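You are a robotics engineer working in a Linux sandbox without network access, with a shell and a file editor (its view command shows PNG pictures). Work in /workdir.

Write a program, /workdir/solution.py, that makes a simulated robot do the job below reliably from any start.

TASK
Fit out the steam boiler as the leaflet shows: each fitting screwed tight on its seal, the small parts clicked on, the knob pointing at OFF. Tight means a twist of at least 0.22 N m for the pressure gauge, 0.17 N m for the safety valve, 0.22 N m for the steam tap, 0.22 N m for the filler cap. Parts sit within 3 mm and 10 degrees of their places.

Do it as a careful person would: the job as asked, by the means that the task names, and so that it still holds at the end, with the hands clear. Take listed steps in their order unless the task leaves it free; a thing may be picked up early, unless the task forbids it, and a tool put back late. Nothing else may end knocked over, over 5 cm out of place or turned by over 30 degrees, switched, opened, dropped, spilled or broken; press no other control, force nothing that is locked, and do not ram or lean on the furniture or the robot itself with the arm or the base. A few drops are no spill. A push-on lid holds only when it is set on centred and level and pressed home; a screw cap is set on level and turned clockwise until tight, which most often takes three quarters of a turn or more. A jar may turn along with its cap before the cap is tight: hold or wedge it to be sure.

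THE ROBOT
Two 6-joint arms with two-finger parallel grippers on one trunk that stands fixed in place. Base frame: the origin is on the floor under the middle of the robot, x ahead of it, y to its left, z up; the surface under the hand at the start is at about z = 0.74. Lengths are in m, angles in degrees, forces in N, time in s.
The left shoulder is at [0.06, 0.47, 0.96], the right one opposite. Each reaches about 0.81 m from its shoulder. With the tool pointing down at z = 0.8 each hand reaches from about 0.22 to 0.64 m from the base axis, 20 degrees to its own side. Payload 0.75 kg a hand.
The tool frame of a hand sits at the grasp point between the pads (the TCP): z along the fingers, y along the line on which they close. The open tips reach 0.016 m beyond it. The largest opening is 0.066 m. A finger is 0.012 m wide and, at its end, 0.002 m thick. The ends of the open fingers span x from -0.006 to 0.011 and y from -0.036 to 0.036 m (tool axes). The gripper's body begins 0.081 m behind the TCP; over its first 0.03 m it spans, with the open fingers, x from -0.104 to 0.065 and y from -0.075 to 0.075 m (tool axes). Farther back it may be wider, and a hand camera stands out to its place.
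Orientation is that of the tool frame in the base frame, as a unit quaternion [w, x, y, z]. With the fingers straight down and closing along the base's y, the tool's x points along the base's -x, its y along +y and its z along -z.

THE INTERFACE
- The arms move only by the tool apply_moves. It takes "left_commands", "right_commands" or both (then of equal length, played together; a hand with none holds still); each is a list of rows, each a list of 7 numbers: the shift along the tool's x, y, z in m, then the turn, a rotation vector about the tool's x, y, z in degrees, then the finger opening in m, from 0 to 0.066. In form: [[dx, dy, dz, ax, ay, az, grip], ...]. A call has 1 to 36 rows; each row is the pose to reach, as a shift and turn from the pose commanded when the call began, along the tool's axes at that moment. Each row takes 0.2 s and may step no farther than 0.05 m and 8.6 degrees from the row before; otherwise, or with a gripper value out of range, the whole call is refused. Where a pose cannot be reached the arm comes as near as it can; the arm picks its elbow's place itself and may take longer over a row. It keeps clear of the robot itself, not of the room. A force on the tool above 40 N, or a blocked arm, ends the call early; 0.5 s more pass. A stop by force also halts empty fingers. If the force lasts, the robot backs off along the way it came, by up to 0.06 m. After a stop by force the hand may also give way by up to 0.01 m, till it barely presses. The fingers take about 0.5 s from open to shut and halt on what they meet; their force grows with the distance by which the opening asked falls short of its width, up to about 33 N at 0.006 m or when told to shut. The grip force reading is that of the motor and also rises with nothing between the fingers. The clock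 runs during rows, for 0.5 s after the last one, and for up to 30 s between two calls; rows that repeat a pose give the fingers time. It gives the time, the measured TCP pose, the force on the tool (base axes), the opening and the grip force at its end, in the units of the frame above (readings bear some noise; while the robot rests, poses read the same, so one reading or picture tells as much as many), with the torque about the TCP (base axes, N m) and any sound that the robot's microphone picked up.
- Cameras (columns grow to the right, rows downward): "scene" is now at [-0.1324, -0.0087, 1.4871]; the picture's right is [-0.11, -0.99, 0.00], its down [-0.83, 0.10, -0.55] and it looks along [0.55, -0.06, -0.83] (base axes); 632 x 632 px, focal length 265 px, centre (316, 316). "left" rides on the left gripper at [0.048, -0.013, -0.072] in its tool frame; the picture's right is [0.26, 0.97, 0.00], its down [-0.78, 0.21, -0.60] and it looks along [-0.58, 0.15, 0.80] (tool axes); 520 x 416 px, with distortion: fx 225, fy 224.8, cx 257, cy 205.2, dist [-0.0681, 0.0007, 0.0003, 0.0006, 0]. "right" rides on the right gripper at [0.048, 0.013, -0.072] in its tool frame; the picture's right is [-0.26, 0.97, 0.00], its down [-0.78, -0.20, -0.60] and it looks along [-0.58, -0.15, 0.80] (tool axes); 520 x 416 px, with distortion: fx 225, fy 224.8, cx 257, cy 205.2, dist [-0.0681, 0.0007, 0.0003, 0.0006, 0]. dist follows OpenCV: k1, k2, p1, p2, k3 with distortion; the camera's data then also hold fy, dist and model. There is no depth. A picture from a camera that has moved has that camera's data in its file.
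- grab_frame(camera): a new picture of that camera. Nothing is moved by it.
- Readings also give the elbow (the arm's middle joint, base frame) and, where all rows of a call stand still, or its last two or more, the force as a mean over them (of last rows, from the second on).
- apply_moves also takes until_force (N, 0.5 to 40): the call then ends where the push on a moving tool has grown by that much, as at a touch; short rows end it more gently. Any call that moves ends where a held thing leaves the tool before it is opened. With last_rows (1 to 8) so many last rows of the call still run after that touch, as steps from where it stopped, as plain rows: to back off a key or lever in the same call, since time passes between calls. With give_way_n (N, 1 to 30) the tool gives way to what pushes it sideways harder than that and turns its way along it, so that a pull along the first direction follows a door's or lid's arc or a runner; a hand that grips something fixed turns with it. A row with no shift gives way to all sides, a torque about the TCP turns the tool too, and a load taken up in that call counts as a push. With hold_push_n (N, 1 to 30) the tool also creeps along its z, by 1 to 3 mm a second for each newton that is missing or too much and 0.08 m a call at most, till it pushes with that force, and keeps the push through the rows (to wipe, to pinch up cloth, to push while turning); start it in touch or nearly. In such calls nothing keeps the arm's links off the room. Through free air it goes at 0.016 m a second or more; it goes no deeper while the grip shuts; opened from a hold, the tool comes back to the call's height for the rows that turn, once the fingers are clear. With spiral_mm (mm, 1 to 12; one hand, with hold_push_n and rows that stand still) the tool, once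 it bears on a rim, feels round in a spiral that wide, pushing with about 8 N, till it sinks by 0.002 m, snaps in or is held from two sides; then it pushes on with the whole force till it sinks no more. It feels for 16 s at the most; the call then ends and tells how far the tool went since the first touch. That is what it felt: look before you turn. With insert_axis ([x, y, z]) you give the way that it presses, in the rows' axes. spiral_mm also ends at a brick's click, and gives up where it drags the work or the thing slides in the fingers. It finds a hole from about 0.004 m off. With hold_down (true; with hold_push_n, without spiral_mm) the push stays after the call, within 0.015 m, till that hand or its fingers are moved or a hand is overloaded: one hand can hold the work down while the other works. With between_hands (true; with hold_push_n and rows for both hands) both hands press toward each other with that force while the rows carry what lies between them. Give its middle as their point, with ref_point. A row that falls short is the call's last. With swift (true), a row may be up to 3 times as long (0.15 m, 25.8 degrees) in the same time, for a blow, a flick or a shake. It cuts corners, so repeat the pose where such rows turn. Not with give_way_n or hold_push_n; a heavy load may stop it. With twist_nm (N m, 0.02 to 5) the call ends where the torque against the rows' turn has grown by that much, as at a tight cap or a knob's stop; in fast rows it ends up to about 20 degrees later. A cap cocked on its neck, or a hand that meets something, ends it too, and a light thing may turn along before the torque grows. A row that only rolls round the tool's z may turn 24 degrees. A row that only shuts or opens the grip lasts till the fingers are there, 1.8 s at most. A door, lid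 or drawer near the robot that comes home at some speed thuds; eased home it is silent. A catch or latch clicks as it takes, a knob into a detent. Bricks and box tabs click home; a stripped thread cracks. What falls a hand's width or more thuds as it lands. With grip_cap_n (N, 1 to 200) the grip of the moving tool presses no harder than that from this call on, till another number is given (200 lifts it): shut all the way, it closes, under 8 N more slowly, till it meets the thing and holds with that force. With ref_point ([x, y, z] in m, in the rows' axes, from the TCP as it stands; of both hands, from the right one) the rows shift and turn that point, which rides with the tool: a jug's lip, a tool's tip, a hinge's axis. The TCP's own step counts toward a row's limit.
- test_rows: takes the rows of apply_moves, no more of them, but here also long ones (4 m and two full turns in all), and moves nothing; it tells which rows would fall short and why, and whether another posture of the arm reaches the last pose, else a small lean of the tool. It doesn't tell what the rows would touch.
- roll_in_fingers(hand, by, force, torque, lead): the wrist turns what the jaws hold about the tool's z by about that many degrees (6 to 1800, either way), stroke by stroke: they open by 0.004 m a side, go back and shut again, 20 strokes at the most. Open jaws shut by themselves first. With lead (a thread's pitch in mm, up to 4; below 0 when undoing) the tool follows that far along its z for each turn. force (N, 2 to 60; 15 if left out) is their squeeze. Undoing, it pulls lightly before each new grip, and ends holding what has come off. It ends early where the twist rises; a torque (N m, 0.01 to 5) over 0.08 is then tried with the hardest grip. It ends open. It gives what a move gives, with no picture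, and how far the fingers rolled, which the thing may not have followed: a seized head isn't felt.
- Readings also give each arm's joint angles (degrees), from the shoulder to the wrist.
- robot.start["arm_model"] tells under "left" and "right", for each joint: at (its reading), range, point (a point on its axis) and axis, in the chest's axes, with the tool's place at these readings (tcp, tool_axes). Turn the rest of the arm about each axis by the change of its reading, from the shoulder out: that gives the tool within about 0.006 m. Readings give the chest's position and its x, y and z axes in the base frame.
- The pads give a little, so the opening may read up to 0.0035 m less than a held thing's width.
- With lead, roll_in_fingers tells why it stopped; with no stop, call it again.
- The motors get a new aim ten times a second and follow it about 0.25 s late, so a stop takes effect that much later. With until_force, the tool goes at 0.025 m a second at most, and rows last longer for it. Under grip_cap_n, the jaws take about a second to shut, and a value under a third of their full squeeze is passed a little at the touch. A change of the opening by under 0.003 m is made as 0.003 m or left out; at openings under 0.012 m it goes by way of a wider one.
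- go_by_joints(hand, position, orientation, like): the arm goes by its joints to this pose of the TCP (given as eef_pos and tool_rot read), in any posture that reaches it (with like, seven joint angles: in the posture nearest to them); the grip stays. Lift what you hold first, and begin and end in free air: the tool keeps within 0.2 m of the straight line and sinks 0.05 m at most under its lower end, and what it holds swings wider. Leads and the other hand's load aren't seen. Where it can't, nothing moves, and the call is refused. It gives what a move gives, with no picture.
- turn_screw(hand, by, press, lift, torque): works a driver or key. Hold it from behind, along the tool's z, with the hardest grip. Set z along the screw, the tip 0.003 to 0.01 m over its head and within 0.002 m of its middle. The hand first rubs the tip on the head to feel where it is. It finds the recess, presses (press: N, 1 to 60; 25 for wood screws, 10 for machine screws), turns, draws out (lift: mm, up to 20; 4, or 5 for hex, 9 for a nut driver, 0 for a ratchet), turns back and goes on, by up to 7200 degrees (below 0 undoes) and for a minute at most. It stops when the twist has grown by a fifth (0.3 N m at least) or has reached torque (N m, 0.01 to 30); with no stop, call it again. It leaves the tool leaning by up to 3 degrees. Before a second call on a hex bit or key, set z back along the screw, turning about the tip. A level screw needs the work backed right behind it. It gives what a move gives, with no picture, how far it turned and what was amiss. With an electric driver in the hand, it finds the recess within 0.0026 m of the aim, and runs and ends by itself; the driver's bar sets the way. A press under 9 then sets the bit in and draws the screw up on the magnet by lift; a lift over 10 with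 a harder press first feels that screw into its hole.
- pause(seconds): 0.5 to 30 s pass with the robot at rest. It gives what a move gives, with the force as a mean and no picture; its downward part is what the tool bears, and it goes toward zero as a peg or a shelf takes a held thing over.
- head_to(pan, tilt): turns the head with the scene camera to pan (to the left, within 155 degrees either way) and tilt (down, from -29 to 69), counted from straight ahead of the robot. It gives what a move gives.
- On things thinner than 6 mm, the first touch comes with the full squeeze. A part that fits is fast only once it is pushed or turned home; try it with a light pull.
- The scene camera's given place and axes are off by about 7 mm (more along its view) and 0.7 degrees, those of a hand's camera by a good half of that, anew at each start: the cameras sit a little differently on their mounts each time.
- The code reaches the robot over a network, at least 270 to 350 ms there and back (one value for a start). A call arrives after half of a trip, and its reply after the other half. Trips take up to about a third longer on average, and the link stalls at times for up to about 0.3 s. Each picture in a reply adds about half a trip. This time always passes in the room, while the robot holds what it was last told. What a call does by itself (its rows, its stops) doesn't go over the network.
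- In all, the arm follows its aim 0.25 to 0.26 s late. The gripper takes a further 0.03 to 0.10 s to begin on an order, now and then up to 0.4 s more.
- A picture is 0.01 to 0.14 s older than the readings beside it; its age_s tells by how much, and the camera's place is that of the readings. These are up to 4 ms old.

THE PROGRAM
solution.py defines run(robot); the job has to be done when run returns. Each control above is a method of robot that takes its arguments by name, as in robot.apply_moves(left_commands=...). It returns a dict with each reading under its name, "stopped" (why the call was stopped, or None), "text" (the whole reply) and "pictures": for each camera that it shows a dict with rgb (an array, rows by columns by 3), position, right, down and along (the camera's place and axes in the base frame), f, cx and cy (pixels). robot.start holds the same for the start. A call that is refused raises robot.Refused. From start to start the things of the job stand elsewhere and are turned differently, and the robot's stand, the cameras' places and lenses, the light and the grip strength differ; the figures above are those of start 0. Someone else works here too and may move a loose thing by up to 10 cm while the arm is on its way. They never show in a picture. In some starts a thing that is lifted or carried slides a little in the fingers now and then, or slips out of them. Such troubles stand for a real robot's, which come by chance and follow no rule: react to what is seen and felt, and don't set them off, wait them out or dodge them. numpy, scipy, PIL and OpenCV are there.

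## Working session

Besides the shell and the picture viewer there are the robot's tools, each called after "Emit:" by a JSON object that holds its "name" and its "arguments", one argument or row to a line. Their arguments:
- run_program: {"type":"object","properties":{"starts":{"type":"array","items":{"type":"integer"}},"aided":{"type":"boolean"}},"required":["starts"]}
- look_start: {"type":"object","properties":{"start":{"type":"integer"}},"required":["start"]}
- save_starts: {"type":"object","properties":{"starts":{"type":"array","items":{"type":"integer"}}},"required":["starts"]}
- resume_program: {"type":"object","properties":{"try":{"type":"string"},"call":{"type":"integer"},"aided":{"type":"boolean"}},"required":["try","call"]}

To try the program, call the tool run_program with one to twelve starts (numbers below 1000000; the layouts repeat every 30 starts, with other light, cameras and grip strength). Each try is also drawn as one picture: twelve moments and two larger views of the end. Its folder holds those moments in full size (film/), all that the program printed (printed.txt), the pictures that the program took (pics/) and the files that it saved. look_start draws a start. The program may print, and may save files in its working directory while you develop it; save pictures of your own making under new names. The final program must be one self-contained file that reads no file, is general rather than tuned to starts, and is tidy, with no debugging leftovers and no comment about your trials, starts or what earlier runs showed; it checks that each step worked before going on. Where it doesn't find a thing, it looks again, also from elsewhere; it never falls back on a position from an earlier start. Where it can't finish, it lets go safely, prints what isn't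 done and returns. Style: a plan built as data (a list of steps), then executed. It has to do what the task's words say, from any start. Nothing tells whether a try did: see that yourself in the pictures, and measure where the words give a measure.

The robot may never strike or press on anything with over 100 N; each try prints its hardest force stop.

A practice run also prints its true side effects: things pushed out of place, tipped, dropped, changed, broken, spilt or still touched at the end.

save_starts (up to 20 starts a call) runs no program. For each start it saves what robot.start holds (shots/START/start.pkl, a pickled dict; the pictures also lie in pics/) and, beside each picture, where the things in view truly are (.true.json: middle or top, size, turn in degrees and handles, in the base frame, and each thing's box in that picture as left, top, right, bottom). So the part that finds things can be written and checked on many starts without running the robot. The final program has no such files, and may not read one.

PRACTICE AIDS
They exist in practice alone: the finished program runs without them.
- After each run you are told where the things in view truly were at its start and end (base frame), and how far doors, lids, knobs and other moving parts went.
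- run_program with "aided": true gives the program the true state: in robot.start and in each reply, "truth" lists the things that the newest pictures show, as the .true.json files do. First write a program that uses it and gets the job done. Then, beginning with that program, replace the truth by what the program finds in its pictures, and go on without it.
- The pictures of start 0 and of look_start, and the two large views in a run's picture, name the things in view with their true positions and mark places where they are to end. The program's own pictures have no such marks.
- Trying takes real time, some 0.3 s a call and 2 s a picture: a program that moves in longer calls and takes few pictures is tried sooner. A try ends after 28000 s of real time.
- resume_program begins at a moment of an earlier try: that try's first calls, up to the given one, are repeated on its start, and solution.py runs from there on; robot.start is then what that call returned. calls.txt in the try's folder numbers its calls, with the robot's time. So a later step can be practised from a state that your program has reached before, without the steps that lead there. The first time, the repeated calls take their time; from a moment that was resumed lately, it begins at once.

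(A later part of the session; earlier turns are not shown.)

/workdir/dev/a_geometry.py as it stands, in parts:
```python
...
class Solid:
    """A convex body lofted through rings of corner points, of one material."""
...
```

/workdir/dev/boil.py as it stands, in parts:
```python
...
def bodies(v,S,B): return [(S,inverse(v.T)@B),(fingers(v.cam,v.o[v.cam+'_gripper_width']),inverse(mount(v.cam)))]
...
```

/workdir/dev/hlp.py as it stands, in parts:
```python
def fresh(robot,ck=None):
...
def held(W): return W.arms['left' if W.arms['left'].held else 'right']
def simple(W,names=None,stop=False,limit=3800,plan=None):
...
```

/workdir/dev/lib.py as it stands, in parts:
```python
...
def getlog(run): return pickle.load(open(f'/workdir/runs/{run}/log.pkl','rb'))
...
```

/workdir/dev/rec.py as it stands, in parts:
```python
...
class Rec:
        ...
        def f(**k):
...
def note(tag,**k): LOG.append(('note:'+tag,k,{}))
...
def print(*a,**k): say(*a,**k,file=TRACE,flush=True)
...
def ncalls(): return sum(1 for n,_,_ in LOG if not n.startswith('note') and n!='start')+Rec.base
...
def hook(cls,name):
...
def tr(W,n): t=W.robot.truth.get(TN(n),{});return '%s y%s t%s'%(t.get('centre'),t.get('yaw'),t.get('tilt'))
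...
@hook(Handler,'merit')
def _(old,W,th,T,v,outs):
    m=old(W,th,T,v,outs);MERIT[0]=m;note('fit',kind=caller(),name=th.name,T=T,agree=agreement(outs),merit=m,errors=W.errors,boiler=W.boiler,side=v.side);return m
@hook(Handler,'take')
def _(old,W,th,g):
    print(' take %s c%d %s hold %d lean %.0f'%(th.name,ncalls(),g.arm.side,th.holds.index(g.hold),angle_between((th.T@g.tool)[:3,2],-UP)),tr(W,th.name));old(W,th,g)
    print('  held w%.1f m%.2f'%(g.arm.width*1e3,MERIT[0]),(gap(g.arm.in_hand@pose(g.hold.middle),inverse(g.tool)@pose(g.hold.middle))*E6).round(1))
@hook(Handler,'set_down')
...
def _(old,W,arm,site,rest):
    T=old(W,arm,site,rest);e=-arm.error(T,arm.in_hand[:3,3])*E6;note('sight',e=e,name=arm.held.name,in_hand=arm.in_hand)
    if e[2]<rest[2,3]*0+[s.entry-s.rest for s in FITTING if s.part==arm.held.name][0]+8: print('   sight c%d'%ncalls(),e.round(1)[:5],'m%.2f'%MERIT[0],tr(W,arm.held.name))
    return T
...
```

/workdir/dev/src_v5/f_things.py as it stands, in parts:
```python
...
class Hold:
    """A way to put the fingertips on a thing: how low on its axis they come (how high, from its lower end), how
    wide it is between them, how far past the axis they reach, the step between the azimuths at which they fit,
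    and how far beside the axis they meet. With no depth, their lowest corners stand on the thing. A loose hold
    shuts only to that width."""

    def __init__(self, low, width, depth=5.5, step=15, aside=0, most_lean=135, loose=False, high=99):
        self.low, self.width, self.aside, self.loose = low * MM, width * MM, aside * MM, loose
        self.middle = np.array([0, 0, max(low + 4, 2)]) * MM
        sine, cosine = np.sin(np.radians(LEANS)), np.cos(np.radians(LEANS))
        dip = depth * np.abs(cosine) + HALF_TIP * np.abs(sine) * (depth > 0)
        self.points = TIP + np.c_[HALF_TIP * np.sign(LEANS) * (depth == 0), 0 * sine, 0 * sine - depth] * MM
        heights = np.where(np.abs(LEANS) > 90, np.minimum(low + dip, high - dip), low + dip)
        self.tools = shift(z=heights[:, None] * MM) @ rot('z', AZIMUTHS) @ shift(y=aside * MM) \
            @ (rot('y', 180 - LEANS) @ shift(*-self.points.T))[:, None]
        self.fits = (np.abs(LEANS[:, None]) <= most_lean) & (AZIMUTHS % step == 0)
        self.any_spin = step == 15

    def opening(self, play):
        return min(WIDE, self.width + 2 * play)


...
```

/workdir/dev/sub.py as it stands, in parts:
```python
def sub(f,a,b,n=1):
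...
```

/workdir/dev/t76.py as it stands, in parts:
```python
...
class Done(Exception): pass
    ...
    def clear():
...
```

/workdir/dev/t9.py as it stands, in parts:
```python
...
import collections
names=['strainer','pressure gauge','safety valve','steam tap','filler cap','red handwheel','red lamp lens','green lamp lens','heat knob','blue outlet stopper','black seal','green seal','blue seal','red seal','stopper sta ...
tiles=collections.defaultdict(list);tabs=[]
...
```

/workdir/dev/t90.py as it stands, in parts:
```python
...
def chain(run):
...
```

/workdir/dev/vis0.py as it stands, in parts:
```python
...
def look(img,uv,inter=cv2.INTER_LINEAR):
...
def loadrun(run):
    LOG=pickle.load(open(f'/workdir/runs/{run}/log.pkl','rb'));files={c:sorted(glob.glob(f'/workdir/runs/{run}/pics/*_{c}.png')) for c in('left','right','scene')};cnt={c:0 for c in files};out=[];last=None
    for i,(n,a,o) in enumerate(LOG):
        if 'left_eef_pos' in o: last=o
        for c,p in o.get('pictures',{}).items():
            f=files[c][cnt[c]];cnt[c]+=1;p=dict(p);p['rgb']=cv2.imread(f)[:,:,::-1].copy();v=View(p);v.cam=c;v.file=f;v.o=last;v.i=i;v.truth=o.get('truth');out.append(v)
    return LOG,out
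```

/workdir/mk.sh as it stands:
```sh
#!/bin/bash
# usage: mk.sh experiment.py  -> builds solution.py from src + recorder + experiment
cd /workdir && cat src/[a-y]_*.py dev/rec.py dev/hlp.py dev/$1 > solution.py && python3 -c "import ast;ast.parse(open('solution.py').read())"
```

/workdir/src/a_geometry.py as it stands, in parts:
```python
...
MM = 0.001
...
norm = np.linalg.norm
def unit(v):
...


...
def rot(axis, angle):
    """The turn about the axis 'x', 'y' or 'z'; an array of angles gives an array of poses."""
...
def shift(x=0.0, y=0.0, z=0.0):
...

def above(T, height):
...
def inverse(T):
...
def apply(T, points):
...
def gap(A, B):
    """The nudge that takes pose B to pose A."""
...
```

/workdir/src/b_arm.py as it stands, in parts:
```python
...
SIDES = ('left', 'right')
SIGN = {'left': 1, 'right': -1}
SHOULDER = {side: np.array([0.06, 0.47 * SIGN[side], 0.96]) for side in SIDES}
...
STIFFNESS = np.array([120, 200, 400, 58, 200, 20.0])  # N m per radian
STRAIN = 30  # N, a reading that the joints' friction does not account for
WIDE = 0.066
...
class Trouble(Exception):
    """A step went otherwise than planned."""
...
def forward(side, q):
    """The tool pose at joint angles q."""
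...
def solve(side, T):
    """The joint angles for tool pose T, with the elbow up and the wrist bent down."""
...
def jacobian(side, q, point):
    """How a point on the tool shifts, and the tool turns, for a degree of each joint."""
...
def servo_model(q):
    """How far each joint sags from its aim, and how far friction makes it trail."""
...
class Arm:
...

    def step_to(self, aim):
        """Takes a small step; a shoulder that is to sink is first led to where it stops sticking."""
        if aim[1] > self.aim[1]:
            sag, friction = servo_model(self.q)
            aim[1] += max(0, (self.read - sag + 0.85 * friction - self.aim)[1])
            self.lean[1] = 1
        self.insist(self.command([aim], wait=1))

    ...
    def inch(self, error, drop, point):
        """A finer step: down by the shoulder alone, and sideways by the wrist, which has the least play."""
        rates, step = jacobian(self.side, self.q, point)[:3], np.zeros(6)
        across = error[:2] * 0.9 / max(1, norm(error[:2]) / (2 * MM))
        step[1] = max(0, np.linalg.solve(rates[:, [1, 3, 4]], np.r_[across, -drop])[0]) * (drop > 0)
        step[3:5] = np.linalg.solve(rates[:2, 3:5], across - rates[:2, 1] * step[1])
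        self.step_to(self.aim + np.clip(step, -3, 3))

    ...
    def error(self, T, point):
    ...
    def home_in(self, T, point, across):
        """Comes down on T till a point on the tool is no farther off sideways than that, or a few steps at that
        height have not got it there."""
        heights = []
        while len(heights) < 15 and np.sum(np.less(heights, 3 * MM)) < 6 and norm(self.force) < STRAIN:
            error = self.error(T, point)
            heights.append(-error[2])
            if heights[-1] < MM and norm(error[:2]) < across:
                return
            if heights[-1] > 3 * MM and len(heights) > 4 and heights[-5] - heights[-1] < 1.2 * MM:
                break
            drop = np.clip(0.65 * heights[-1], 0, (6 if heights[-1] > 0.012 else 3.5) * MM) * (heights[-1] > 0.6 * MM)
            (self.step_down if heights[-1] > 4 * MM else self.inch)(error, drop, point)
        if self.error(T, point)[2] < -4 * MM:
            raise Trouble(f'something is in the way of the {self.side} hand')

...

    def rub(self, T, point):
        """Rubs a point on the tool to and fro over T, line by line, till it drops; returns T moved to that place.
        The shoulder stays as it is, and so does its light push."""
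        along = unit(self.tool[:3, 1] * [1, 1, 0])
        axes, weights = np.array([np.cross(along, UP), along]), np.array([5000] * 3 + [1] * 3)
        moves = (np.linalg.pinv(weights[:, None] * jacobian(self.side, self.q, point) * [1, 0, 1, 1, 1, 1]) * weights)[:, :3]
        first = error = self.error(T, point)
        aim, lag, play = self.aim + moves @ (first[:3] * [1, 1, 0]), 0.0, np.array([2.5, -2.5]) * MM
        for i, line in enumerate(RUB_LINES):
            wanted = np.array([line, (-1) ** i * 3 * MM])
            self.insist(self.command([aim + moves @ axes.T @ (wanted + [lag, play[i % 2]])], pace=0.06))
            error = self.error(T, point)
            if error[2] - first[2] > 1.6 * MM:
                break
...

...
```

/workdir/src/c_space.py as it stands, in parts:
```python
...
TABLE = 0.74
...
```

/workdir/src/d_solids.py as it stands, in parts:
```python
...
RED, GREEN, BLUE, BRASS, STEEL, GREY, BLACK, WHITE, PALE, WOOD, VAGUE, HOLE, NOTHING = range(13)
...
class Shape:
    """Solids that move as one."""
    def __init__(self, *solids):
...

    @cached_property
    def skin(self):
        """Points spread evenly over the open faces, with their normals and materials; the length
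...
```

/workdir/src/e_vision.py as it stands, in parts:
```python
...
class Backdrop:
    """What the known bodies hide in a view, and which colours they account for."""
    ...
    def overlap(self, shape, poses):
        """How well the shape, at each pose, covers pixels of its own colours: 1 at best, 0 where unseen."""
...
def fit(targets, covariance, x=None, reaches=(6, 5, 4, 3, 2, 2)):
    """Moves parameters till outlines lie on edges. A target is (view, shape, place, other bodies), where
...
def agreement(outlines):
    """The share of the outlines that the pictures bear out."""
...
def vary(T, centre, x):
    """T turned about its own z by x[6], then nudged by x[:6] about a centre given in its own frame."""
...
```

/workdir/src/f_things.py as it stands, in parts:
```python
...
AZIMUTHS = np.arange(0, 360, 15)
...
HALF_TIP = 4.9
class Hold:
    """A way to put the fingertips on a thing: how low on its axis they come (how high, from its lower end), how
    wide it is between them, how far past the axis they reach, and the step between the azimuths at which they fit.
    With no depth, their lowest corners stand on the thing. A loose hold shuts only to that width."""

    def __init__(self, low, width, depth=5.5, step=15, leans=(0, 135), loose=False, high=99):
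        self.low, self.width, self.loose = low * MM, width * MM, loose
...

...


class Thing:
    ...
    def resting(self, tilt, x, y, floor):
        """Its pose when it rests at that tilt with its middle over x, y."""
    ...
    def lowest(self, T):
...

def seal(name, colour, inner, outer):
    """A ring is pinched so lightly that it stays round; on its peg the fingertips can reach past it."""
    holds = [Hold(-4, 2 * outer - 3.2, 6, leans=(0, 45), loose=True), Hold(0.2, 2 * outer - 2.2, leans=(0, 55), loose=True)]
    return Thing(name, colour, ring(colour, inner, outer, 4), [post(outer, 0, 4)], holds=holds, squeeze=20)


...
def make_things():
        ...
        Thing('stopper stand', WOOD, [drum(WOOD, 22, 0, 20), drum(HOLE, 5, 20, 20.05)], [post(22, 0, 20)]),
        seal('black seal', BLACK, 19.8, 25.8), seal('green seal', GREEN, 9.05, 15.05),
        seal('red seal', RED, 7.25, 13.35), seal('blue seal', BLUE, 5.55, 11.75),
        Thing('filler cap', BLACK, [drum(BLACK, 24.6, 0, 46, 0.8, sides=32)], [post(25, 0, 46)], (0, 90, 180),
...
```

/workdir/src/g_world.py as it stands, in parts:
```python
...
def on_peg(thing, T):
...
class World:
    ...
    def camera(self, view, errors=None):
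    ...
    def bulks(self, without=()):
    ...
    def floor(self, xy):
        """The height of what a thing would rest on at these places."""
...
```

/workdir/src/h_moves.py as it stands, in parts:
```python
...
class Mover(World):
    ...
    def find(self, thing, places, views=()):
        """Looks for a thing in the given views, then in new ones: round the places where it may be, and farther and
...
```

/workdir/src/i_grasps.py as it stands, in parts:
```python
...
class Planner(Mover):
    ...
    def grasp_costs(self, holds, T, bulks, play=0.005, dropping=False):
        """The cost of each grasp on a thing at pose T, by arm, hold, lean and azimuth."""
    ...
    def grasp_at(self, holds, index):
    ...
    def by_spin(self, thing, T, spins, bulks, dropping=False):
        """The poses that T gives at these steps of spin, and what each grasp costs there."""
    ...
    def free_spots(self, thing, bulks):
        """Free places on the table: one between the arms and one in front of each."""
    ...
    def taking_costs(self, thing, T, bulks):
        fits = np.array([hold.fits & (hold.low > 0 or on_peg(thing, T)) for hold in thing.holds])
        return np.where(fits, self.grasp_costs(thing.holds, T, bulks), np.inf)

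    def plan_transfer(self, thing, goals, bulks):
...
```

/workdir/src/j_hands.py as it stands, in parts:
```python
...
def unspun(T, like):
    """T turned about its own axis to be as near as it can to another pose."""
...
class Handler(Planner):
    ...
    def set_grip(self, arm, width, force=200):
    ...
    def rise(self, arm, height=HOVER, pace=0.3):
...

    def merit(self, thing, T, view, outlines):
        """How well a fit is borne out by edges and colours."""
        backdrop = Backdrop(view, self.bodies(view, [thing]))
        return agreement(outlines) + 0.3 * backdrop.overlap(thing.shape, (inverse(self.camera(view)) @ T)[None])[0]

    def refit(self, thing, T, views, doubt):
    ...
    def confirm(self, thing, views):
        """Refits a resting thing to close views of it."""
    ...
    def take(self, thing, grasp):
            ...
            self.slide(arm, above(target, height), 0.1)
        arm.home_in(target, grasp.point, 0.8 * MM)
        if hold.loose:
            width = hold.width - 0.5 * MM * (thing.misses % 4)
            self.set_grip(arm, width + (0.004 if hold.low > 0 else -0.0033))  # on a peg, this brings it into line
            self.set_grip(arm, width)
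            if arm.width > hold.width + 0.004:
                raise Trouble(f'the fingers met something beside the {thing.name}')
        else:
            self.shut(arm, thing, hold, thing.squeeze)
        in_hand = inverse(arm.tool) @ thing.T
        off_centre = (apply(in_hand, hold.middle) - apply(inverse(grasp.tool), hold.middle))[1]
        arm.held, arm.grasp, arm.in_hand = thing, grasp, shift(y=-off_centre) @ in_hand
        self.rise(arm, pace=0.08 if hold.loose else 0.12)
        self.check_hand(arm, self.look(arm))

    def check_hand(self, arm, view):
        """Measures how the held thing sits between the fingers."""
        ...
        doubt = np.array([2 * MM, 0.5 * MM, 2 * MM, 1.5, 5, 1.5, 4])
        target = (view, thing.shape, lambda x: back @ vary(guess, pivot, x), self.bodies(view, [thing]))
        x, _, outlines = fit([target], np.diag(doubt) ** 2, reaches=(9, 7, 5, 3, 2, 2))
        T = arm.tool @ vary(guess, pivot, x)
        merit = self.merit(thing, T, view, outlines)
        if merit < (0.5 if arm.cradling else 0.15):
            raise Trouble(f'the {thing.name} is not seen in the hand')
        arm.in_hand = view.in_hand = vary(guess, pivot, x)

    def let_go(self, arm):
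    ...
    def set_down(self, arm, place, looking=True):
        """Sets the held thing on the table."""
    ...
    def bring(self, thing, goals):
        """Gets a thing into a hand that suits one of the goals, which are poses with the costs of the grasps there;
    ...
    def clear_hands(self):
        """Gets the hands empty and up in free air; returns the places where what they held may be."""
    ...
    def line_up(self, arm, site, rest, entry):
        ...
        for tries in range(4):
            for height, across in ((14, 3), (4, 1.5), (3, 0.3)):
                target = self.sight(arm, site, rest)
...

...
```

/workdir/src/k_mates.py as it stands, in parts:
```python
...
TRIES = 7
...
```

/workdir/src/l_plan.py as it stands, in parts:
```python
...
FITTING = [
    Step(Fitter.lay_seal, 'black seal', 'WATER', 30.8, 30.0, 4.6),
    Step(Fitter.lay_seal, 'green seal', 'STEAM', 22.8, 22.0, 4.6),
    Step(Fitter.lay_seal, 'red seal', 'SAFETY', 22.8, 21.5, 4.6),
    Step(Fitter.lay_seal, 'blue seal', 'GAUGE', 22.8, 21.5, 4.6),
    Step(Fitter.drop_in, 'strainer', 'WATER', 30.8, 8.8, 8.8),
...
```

```bash
cd /workdir/dev && cat > t92.py <<'EOF'
from t90 import *
for run,a,b in (('072_start76',273,284),('072_start76',293,303),('072_start69',325,332)):
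    print(run);calls=[c for c in getlog(run) if not c[0].startswith('note') and c[0]!='start']
    for i,s,n,A,Q,dA,dQ in chain(run):
        if a<=i<=b:
            o=calls[i-1][2]
            print(i,'cmd',(gap(forward(s,A),forward(s,A-dA))[:3]*1e3).round(1),'p',np.array(o[s+'_eef_pos'])*1e3,o[s+'_tool_rot'],o[s+'_joint angles'],np.round(o[s+'_contact_force']))
EOF
python3 t92.py | cut -c1-190
```

```text
072_start76
273 cmd [ 0.2 -0.  -3.4] p [545.9 -32.6 891. ] [0.214, 0.813, -0.433, 0.327] [42.1, 51.0, 0.0, 53.0, 24.7, 34.2, 150.7] [-19.  17.   1.]
274 cmd [-0.7  0.1 -3.5] p [545.8 -33.4 891. ] [0.214, 0.81, -0.436, 0.328] [42.1, 51.1, 0.0, 53.0, 25.0, 34.0, 150.1] [-9.  6.  2.]
275 cmd [-0.6  0.6 -3.5] p [545.1 -33.6 889.2] [0.214, 0.81, -0.437, 0.327] [42.1, 51.2, 0.0, 53.1, 25.3, 34.0, 149.7] [ 3. -3.  6.]
276 cmd [-0.2  0.7 -3.3] p [544.1 -33.7 885.1] [0.215, 0.811, -0.437, 0.324] [42.1, 51.5, 0.0, 53.1, 25.8, 34.0, 149.4] [ 1. -2.  5.]
277 cmd [ 0.6  1.1 -0.7] p [544.8 -31.9 883. ] [0.209, 0.811, -0.441, 0.324] [42.1, 51.6, 0.0, 53.2, 24.8, 34.1, 149.5] [ 2. -0.  4.]
279 cmd [-0.4 -0.2 -0. ] p [544.8 -31.9 883. ] [0.209, 0.811, -0.441, 0.324] [42.1, 51.6, 0.0, 53.2, 24.8, 34.1, 149.5] [ 0. -0.  5.]
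280 cmd [-0.4 -0.2 -0. ] p [543.2 -31.4 880.3] [0.21, 0.813, -0.441, 0.317] [42.1, 51.7, 0.0, 53.2, 24.8, 34.6, 149.8] [-17.  15.   0.]
281 cmd [ 1.1 -0.6  1.1] p [545.  -32.1 881.8] [0.21, 0.812, -0.438, 0.324] [42.1, 51.7, 0.0, 53.2, 24.9, 33.9, 149.8] [-4.  4.  4.]
282 cmd [-0.5 -0.  -0.2] p [545.  -32.1 881.8] [0.21, 0.812, -0.438, 0.324] [42.1, 51.7, 0.0, 53.2, 24.9, 33.9, 149.8] [-4.  3.  4.]
283 cmd [-0.5 -0.  -0.2] p [544.2 -32.9 882.1] [0.213, 0.813, -0.436, 0.322] [42.1, 51.7, 0.0, 53.2, 25.5, 34.0, 149.7] [-3.  1.  2.]
284 cmd [ 0.2  0.7 -0.5] p [544.2 -32.8 882. ] [0.214, 0.812, -0.437, 0.322] [42.1, 51.7, 0.0, 53.2, 25.4, 34.0, 149.6] [-3.  3.  1.]
072_start76
293 cmd [ 0.5 -0.  -3.4] p [545.1 -33.8 889.9] [0.209, 0.817, -0.443, 0.305] [42.1, 52.9, 0.0, 48.3, 22.5, 39.5, 152.7] [-19.  17.   0.]
294 cmd [-0.3  0.7 -2.5] p [544.8 -33.2 888.4] [0.208, 0.817, -0.444, 0.303] [42.1, 53.0, 0.0, 48.3, 22.4, 39.7, 152.7] [-16.  14.   2.]
295 cmd [-0.   0.1 -1.5] p [544.7 -33.2 887. ] [0.207, 0.817, -0.444, 0.302] [42.1, 53.1, 0.0, 48.3, 22.4, 39.7, 152.7] [-10.   8.   2.]
297 cmd [ 0.   0.1 -1.4] p [544.6 -32.6 883.6] [0.206, 0.819, -0.446, 0.298] [42.0, 53.5, 0.0, 48.0, 22.3, 40.1, 152.7] [-20.  18.  -1.]
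298 cmd [ 0.2 -0.5  0.5] p [544.6 -32.6 883.6] [0.206, 0.819, -0.446, 0.298] [42.0, 53.5, 0.0, 48.0, 22.3, 40.1, 152.7] [-21.  18.   1.]
299 cmd [ 0.2 -0.5  0.5] p [545.  -32.5 883.2] [0.211, 0.818, -0.445, 0.298] [41.9, 53.6, 0.0, 48.0, 23.2, 40.1, 152.1] [-20.  17.   2.]
300 cmd [-0.  -0.5  0.4] p [545.2 -32.8 884.1] [0.21, 0.818, -0.445, 0.299] [41.9, 53.6, 0.0, 47.9, 23.2, 40.1, 152.1] [-20.  17.   1.]
301 cmd [-0.3 -0.2  0.1] p [545.2 -32.9 884.1] [0.21, 0.818, -0.445, 0.299] [41.9, 53.6, 0.0, 47.9, 23.2, 40.1, 152.1] [-17.  15.   1.]
302 cmd [-0.3 -0.2  0. ] p [545.9 -33.8 885.2] [0.213, 0.818, -0.442, 0.301] [41.9, 53.6, 0.0, 47.9, 23.5, 39.7, 152.1] [ 2. -3.  4.]
303 cmd [ 0.1 -0.8 50.9] p [544.2 -33.1 902.2] [0.214, 0.819, -0.442, 0.298] [41.9, 52.4, 0.0, 46.8, 22.6, 42.2, 153.6] [ 1. -0. -8.]
072_start69
325 cmd [ 1.1 -0.8 -1.4] p [539.2  60.2 880. ] [0.109, 0.836, -0.493, 0.215] [37.7, 44.2, 0.0, 60.7, 12.0, 49.3, 150.8] [-15.  14.   1.]
327 cmd [ 1.2 -0.7 -1. ] p [540.   59.8 878.7] [0.109, 0.836, -0.493, 0.215] [37.7, 44.5, 0.0, 60.4, 12.0, 49.3, 150.8] [-18.  14.   1.]
328 cmd [ 0.5 -0.4  0.3] p [540.9  59.2 878.5] [0.109, 0.836, -0.493, 0.216] [37.7, 44.7, 0.0, 60.1, 12.0, 49.3, 150.8] [-20.  15.   1.]
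329 cmd [-0.3  0.1 -0.2] p [540.9  59.2 878.5] [0.109, 0.836, -0.493, 0.216] [37.7, 44.7, 0.0, 60.0, 12.0, 49.3, 150.8] [-21.  16.  -0.]
330 cmd [-0.3  0.1 -0.2] p [541.   59.2 878.6] [0.109, 0.836, -0.493, 0.216] [37.7, 44.7, 0.0, 60.1, 12.0, 49.2, 150.8] [-7.  5.  3.]
331 cmd [-0.4  0.1 -0.2] p [541.   59.2 878.6] [0.109, 0.836, -0.493, 0.216] [37.7, 44.7, 0.0, 60.1, 12.0, 49.2, 150.8] [-6.  5.  2.]
332 cmd [-0.4  0.1 -0.2] p [541.4  58.9 878.8] [0.109, 0.835, -0.493, 0.218] [37.7, 44.7, 0.0, 60.1, 12.0, 49.1, 150.8] [ 3. -0.  4.]
```

```bash
cd /workdir/dev && cat > t93.py <<'EOF'
from t90 import *
def qj(s,o): a=np.array(o[s+'_joint angles']);return np.delete(a,2)*[-SIGN[s],1,1,-SIGN[s],1,-SIGN[s]]
if __name__=='__main__':
  for run,a,b in (('072_start76',268,302),('072_start37',55,63)):
    print(run);calls=[c for c in getlog(run) if not c[0].startswith('note') and c[0]!='start']
    for i,s,n,A,Q,dA,dQ in chain(run):
        if a<=i<=b:
            o=calls[i-1][2];J=jacobian(s,Q,np.zeros(3));tau=-(np.degrees(J[:3]).T@o[s+'_contact_force']+J[3:].T@o[s+'_ft_torque']);q=qj(s,o)
            print(i,'A',A[:5],'A-q',(A-q)[:5],'tau',tau[:5])
EOF
python3 t93.py | cut -c1-190
```

```text
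072_start76
268 A [-42.09  49.25  53.03 -24.98  34.14] A-q [-0.09 -0.25 -0.77  0.22  0.04] tau [ 0.56  1.33 -1.8   0.02 -1.98]
269 A [-42.14  49.57  52.96 -24.85  34.12] A-q [-0.14 -0.43 -0.74  0.05 -0.18] tau [ 1.21 -0.65 -4.65 -0.13 -3.28]
270 A [-42.2   49.84  53.01 -24.98  33.9 ] A-q [-0.2  -0.46 -0.59 -0.08 -0.4 ] tau [ 0.81  0.29 -3.7  -0.22 -3.09]
271 A [-42.2   49.95  53.01 -25.47  33.78] A-q [-0.2  -0.55 -0.39  0.13 -0.52] tau [ 1.09  0.15 -3.49 -0.23 -2.98]
273 A [-42.21  50.38  52.7  -25.21  33.97] A-q [-0.11 -0.62 -0.3  -0.51 -0.23] tau [ 1.03 -0.72 -4.62 -0.16 -3.26]
274 A [-42.21  50.61  52.81 -25.39  33.96] A-q [-0.11 -0.49 -0.19 -0.39 -0.04] tau [ 1.29  1.23 -0.96 -0.   -1.08]
275 A [-42.19  50.77  53.01 -25.46  33.95] A-q [-0.09 -0.43 -0.09 -0.16 -0.05] tau [-0.18  3.82  2.95  0.17  0.94]
276 A [-42.15  50.97  53.15 -25.54  33.91] A-q [-0.05 -0.53  0.05  0.26 -0.09] tau [0.53 3.47 2.28 0.23 0.5 ]
277 A [-42.15  50.97  53.15 -24.8   33.98] A-q [-0.05 -0.63 -0.05 -0.   -0.12] tau [-0.64  2.69  1.79  0.16  0.45]
279 A [-42.15  50.97  53.15 -24.98  34.05] A-q [-0.05 -0.63 -0.05 -0.18 -0.05] tau [-0.05  3.    1.78  0.29  0.29]
280 A [-42.15  50.97  53.15 -25.15  34.12] A-q [-0.05 -0.73 -0.05 -0.35 -0.48] tau [ 0.97 -1.16 -4.45 -0.21 -2.99]
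281 A [-42.15  50.97  53.15 -25.33  33.63] A-q [-0.05 -0.73 -0.05 -0.43 -0.27] tau [-0.07  2.23  0.32  0.01 -0.56]
282 A [-42.15  50.97  53.15 -25.43  33.79] A-q [-0.05 -0.73 -0.05 -0.53 -0.11] tau [ 0.64  1.83  0.14  0.1  -0.7 ]
283 A [-42.15  50.97  53.15 -25.53  33.95] A-q [-0.05 -0.73 -0.05 -0.03 -0.05] tau [0.68 1.51 0.53 0.08 0.05]
284 A [-42.15  50.97  53.15 -25.12  34.04] A-q [-0.05 -0.73 -0.05  0.28  0.04] tau [-0.25  0.85 -0.13  0.02 -0.14]
285 A [-42.16  47.15  51.65 -23.59  37.22] A-q [ 0.04 -3.45 -0.65  0.01  0.22] tau [ 0.36 -5.15 -2.84 -0.27 -0.51]
287 A [-42.16  47.15  51.65 -23.61  36.63] A-q [ 0.04 -3.15 -0.45 -0.01  0.33] tau [-1.45 -3.99 -0.67 -0.28  0.97]
288 A [-42.11  50.09  50.4  -23.13  37.94] A-q [ 0.09 -0.41 -0.8   0.27  0.14] tau [ 2.3  -1.   -4.78 -0.11 -3.57]
289 A [-42.06  50.92  49.2  -22.62  38.83] A-q [ 0.04 -0.48 -0.6  -0.22  0.03] tau [ 1.14 -1.33 -5.11 -0.13 -3.72]
290 A [-42.06  51.11  49.2  -22.77  38.7 ] A-q [ 0.04 -0.59 -0.6  -0.17 -0.1 ] tau [ 1.5  -1.28 -5.01 -0.32 -3.78]
292 A [-41.96  51.8   48.36 -22.89  39.36] A-q [ 0.14 -0.3  -1.14  0.01  0.56] tau [ 1.96 -1.16 -4.85 -0.13 -3.68]
293 A [-41.9   52.36  47.78 -22.89  39.78] A-q [ 0.2  -0.54 -0.52 -0.39  0.28] tau [ 1.13 -1.36 -4.85 -0.16 -3.57]
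294 A [-41.9   52.52  47.78 -22.66  39.96] A-q [ 0.2  -0.48 -0.52 -0.26  0.26] tau [ 1.39  0.01 -3.28  0.06 -2.77]
295 A [-41.9   52.65  47.78 -22.63  39.95] A-q [ 0.2  -0.45 -0.52 -0.23  0.25] tau [ 1.35  0.7  -1.75  0.06 -1.89]
297 A [-41.9   52.77  47.78 -22.62  39.91] A-q [ 0.1  -0.73 -0.22 -0.32 -0.19] tau [ 1.24 -2.29 -5.66 -0.2  -4.01]
298 A [-41.9   52.77  47.78 -22.82  39.75] A-q [ 0.1  -0.73 -0.22 -0.52 -0.35] tau [ 1.51 -1.39 -5.13 -0.11 -3.88]
299 A [-41.9   52.77  47.78 -23.03  39.58] A-q [-0.   -0.83 -0.22  0.17 -0.52] tau [ 1.52 -0.5  -4.51 -0.24 -3.82]
300 A [-41.9   52.77  47.78 -23.26  39.49] A-q [-0.   -0.83 -0.12 -0.06 -0.61] tau [ 1.79 -1.16 -4.89 -0.12 -3.84]
301 A [-41.9   52.77  47.78 -23.42  39.51] A-q [-0.   -0.83 -0.12 -0.22 -0.59] tau [ 1.17 -0.96 -4.25 -0.19 -3.35]
302 A [-41.9   52.77  47.78 -23.55  39.55] A-q [-0.   -0.83 -0.12 -0.05 -0.15] tau [0.42 2.67 2.02 0.13 0.58]
072_start37
55 A [-3.72 39.11 85.03  0.13 54.  ] A-q [ 0.08 -0.39 -0.77 -0.17 -0.3 ] tau [ 0.12 -1.21 -5.32 -0.04 -3.57]
56 A [-3.77 39.51 85.04  0.23 53.48] A-q [ 0.03 -0.49 -0.46  0.03 -0.42] tau [ 0.38 -0.73 -4.69  0.05 -3.34]
57 A [-3.81 39.71 85.27  0.33 52.96] A-q [-0.01 -0.69 -0.23  0.13 -0.64] tau [ 0.85 -1.41 -5.29  0.23 -3.51]
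58 A [-3.81 39.84 85.27  0.2  52.94] A-q [-0.01 -0.56 -0.13 -0.   -0.36] tau [ 0.35  0.67 -1.77 -0.   -1.75]
59 A [-3.81 39.95 85.27  0.11 53.18] A-q [-0.01 -0.45 -0.13 -0.09  0.08] tau [ 0.34  1.51  0.38 -0.05 -0.53]
60 A [-3.81 40.03 85.27  0.04 53.59] A-q [-0.01 -0.37 -0.13 -0.16  0.09] tau [ 0.17  0.08 -2.15  0.03 -1.29]
61 A [-3.81 40.11 85.27 -0.13 53.72] A-q [-0.01 -0.39 -0.13 -0.13  0.22] tau [ 0.28  2.25  1.59 -0.    0.25]
62 A [-3.81 40.11 85.27 -0.13 53.72] A-q [-0.01 -0.39 -0.13 -0.03  0.22] tau [-0.4   0.08 -2.54 -0.02 -1.64]
63 A [-3.81 40.11 85.27 -0.13 53.72] A-q [ 0.09 -0.39 -0.13 -0.13  0.22] tau [-0.06  1.56  2.87  0.13  1.28]
```

```bash
cd /workdir/dev && cp -r ../src src_v7 && cat sub.py && cat > ed5.py <<'EOF'
from sub import sub
sub('b',"STRAIN = 30  # N, a reading that the joints' friction does not account for","STRAIN = 18  # N upward, a reading that the joints' friction does not account for")
sub('b','''    def step_to(self, aim):
        """Takes a small step; a shoulder that is to sink is first led to where it stops sticking."""
        if aim[1] > self.aim[1]:
            sag, friction = servo_model(self.q)
            aim[1] += max(0, (self.read - sag + 0.85 * friction - self.aim)[1])
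            self.lean[1] = 1
''','''    def step_to(self, aim, way=1):
        """Takes a small step; a shoulder that is to go that way is first led to where it stops sticking."""
        if way * (aim[1] - self.aim[1]) > 0:
            sag, friction = servo_model(self.q)
            aim[1] += way * max(0, way * (self.read - sag - self.aim)[1] + 0.85 * friction[1])
            self.lean[1] = way
''')
sub('b','A finer step: down by the shoulder alone','A finer step: down or up by the shoulder alone')
sub('b','''        step[1] = max(0, np.linalg.solve(rates[:, [1, 3, 4]], np.r_[across, -drop])[0]) * (drop > 0)
''','''        way = np.sign(drop)
        step[1] = way * max(0, way * np.linalg.solve(rates[:, [1, 3, 4]], np.r_[across, -drop])[0])
''')
sub('b','self.step_to(self.aim + np.clip(step, -3, 3))','self.step_to(self.aim + np.clip(step, -3, 3), way)')
sub('b','len(heights) < 15 and np.sum(np.less(heights, 3 * MM)) < 6 and norm(self.force) < STRAIN','len(heights) < 18 and np.sum(np.less(heights, 3 * MM)) < 10 and self.force[2] < STRAIN')
sub('b','norm(self.force) < STRAIN','self.force[2] < STRAIN')
sub('b','''    def rub(self, T, point):''','''    def ease_up(self, height, point):
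        """Lifts a point on the tool straight up, step by step."""
        T = above(self.tool, height)
        for _ in range(10):
            if self.error(T, point)[2] > 0:
                self.inch(self.error(T, point), -3 * MM, point)

    def rub(self, T, point):''')
sub('d','''    @cached_property
    def skin''','''    def squashed(self, across, squash):
        """This shape, which is a ring's, made that much narrower along a direction."""
        spokes = [unit(solid.rings * [1, 1, 0]) for solid in self.solids]
        return Shape(*(Solid(solid.rings + squash * out * (0.5 - (out @ across)[..., None] ** 2), solid.material)
                       for solid, out in zip(self.solids, spokes)))

    @cached_property
    def skin''')
sub('f','''    wide it is between them, how far past the axis they reach, and the step between the azimuths at which they fit.
    With no depth, their lowest corners stand on the thing. A loose hold shuts only to that width."""

    def __init__(self, low, width, depth=5.5, step=15, leans=(0, 135), loose=False, high=99):''','''    wide it is between them, how far past the axis they reach, the step between the azimuths at which they fit,
    and how far beside the axis they meet. With no depth, their lowest corners stand on the thing. A loose hold
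    shuts only to that width."""

    def __init__(self, low, width, depth=5.5, step=15, aside=0, leans=(0, 135), loose=False, high=99):''')
sub('f',"@ rot('z', AZIMUTHS) \\\n","@ rot('z', AZIMUTHS) @ shift(y=aside * MM) \\\n")
sub('f','''def seal(name, colour, inner, outer):
    """A ring is pinched so lightly that it stays round; on its peg the fingertips can reach past it."""
    holds = [Hold(-4, 2 * outer - 3.2, 6, leans=(0, 45), loose=True), Hold(0.2, 2 * outer - 2.2, leans=(0, 55), loose=True)]
''','''def seal(name, colour, inner, outer, past):
    """A ring is pinched lightly; on its peg the fingertips reach past it, and the farther the softer it is."""
    holds = [Hold(-past, 2 * outer - 2.3, past + 2, leans=(0, 38), loose=True),
             Hold(0.2, 2 * outer - 3, 3, leans=(0, 55), loose=True)]
''')
sub('f',"19.8, 25.8), seal('green seal', GREEN, 9.05, 15.05)","19.8, 25.8, 8.5), seal('green seal', GREEN, 9.05, 15.05, 8.5)")
sub('f',"7.25, 13.35), seal('blue seal', BLUE, 5.55, 11.75)","7.25, 13.35, 3), seal('blue seal', BLUE, 5.55, 11.75, 3)")
sub('i','''        fits = np.array([hold.fits & (hold.low > 0 or on_peg(thing, T)) for hold in thing.holds])
        return np.where(fits, self.grasp_costs(thing.holds, T, bulks), np.inf)
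''','''        """The costs of the grasps that fit. A rising hand strays along its reach, so rings are best pinched across it."""
        costs = np.where([hold.fits for hold in thing.holds], self.grasp_costs(thing.holds, T, bulks), np.inf)
        for j, hold in enumerate(thing.holds):
            for i, side in enumerate(SIDES):
                costs[i, j] += hold.loose * ((T @ hold.tools)[..., :3, 1] @ unit(T[:3, 3] - SHOULDER[side])) ** 2
            if hold.low < 0 and thing.lowest(T) < self.floor(apply(T, thing.shape.corners)[:, :2]).min() - hold.low:
                costs[:, j] = np.inf
        return costs
''')
sub('j','''    def merit(self, thing, T, view, outlines):
        """How well a fit is borne out by edges and colours."""
        backdrop = Backdrop(view, self.bodies(view, [thing]))
        return agreement(outlines) + 0.3 * backdrop.overlap(thing.shape, (inverse(self.camera(view)) @ T)[None])[0]
''','''    def merit(self, thing, T, view, outlines, shape=None):
        """How well a fit is borne out by edges and colours."""
        backdrop, T = Backdrop(view, self.bodies(view, [thing])), inverse(self.camera(view)) @ T
        return agreement(outlines) + 0.3 * backdrop.overlap(shape or thing.shape, T[None])[0]
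''')
sub('j','''        arm.home_in(target, grasp.point, 0.8 * MM)
        if hold.loose:
            width = hold.width - 0.5 * MM * (thing.misses % 4)
            self.set_grip(arm, width + (0.004 if hold.low > 0 else -0.0033))  # on a peg, this brings it into line
            self.set_grip(arm, width)
''','''        arm.home_in(target, grasp.point, (0.6 if hold.loose else 0.8) * MM)
        if 0 < hold.low < MM:
            arm.inch(arm.error(target, grasp.point), 2 * MM, grasp.point)
        if hold.loose:
            self.set_grip(arm, hold.width + 0.004)
            self.set_grip(arm, hold.width - 0.5 * MM * (thing.misses % 3))
''')
sub('j','''        self.rise(arm, pace=0.08 if hold.loose else 0.12)
        self.check_hand(arm, self.look(arm))
''','''        if hold.loose:
            arm.ease_up(7 * MM, grasp.point)
        self.rise(arm, pace=0.12)
        view = self.look(arm)
        try:
            self.check_hand(arm, view)
        except Trouble:
            self.confirm(thing, [view])
            arm.held = None
            raise Trouble(f'the {thing.name} has stayed where it was') from None
''')
sub('j','''        target = (view, thing.shape, lambda x: back @ vary(guess, pivot, x), self.bodies(view, [thing]))
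        x, _, outlines = fit([target], np.diag(doubt) ** 2, reaches=(9, 7, 5, 3, 2, 2))
        T = arm.tool @ vary(guess, pivot, x)
        merit = self.merit(thing, T, view, outlines)
        if merit < (0.5 if arm.cradling else 0.15):
            raise Trouble(f'the {thing.name} is not seen in the hand')
        arm.in_hand = view.in_hand = vary(guess, pivot, x)
''','''        shapes, fits = [thing.shape], []
        if arm.cradling:
            most = np.ptp(thing.shape.corners[:, 0]) - arm.width
            shapes = [thing.shape.squashed(guess[1, :3], max(0, most - less * MM)) for less in (0, 1.2, 2.4, 3.6)]
        for shape in shapes:
            target = (view, shape, lambda x: back @ vary(guess, pivot, x), self.bodies(view, [thing]))
            x, _, outlines = fit([target], np.diag(doubt) ** 2, reaches=(9, 7, 5, 3, 2, 2))
            T = vary(guess, pivot, x)
            fits.append((self.merit(thing, arm.tool @ T, view, outlines, shape), T))
        merit, T = max(fits, key=lambda found: found[0])
        if merit < (0.5 if arm.cradling else 0.15):
            raise Trouble(f'the {thing.name} is not seen in the hand')
        arm.in_hand = view.in_hand = T
''')
sub('j','((14, 3), (4, 1.5), (3, 0.3))','((14, 3), (4, 1.5), (3, 0.45))')
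EOF
python3 ed5.py && python3 - <<'EOF'
s=open('/workdir/dev/rec.py').read()
s=s.replace("""def _(old,W,th,T,v,outs):
    m=old(W,th,T,v,outs);MERIT[0]=m;note(""","""def _(old,W,th,T,v,outs,shape=None):
    m=old(W,th,T,v,outs,shape);MERIT.append(round(float(m),2));note(""")
s=s.replace("""@hook(Handler,'take')""","""@hook(Handler,'check_hand')
def _(old,W,arm,v):
    MERIT.clear();n=arm.held.name
    try: old(W,arm,v)
    except Trouble: print('   unseen c%d w%.1f'%(ncalls(),arm.width*1e3),MERIT,tr(W,n));raise
@hook(Handler,'take')""")
s=s.replace("'  held w%.1f m%.2f'%(g.arm.width*1e3,MERIT[0])","'  held c%d w%.1f g%.0f'%(ncalls(),g.arm.width*1e3,g.arm.reply[g.arm.side+'_grasp_force']),MERIT").replace("'m%.2f'%MERIT[0]","MERIT")
open('/workdir/dev/rec.py','w').write(s)
EOF
cat > e31.py <<'EOF'
def main(robot):
    global TRIES;TRIES=3
    W=fresh(robot);k=int(abs(robot.start['left_eef_pos'][0])*1e4)
    name=['black seal','green seal','green seal'][k%3];th=W.things[name];CUR[0]=name;black=name[0]=='b'
    inner,outer=(19.8,25.8) if black else (9.05,15.05);chord=np.sqrt(inner**2-HALF_TIP**2)
    def attempt(f):
        try: f();return True
        except Trouble as t:
            print('TROUBLE',t);W.find(th,[th.centre]+W.clear_hands());return False
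    def spot():
        x,y=W.free_spots(th,W.bulks([th]))[1 if black else 0];return W.by_spin(th,th.resting(0,x,y,TABLE),range(24),W.bulks([th]),True)
    for th.misses in range(4):
        if attempt(lambda:W.set_down(*W.bring(th,spot()))): break
    th.misses=0;keep=list(th.holds);side=0 if black else 1
    trials=[Hold(0.2,2*outer-s,3,leans=l,loose=True) for s,l in ([(3,(0,8)),(8,(0,8)),(14,(0,8))] if black else [(3,(0,8)),(6,(0,8)),(3,(22,23)),(6,(22,23))])]
    for h in trials:
        if robot.time>480: break
        th.holds=[h];c=W.taking_costs(th,th.T,W.bulks([th]));c[1-side]=np.inf;print('-- width %.1f'%(h.width*1e3))
        if np.isinf(c.min()): continue
        g=W.grasp_at(th.holds,np.unravel_index(c.argmin(),c.shape));T=th.resting(0,*th.T[:2,3],TABLE);T=unspun(T,th.T)
        attempt(lambda:(W.take(th,g),W.set_down(g.arm,T)))
    th.holds=[[Hold(0.2,2*outer-(8 if black else 4.5),3,leans=(0,55),loose=True)],[Hold(1.2,outer-chord,3,aside=(outer+chord)/2,leans=(0,55))]][k//3%2]
    simple(W,[name],plan=FITTING[:2])
EOF
cd .. && ./mk.sh e31.py
```

```text
def sub(f,a,b,n=1):
    f='/workdir/src/'+[x for x in __import__('os').listdir('/workdir/src') if x.startswith(f+'_')][0] if len(f)==1 else f
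    s=open(f).read();assert a in s,(f,a);assert n==0 or s.count(a)==n,(f,a,s.count(a));open(f,'w').write(s.replace(a,b))
```

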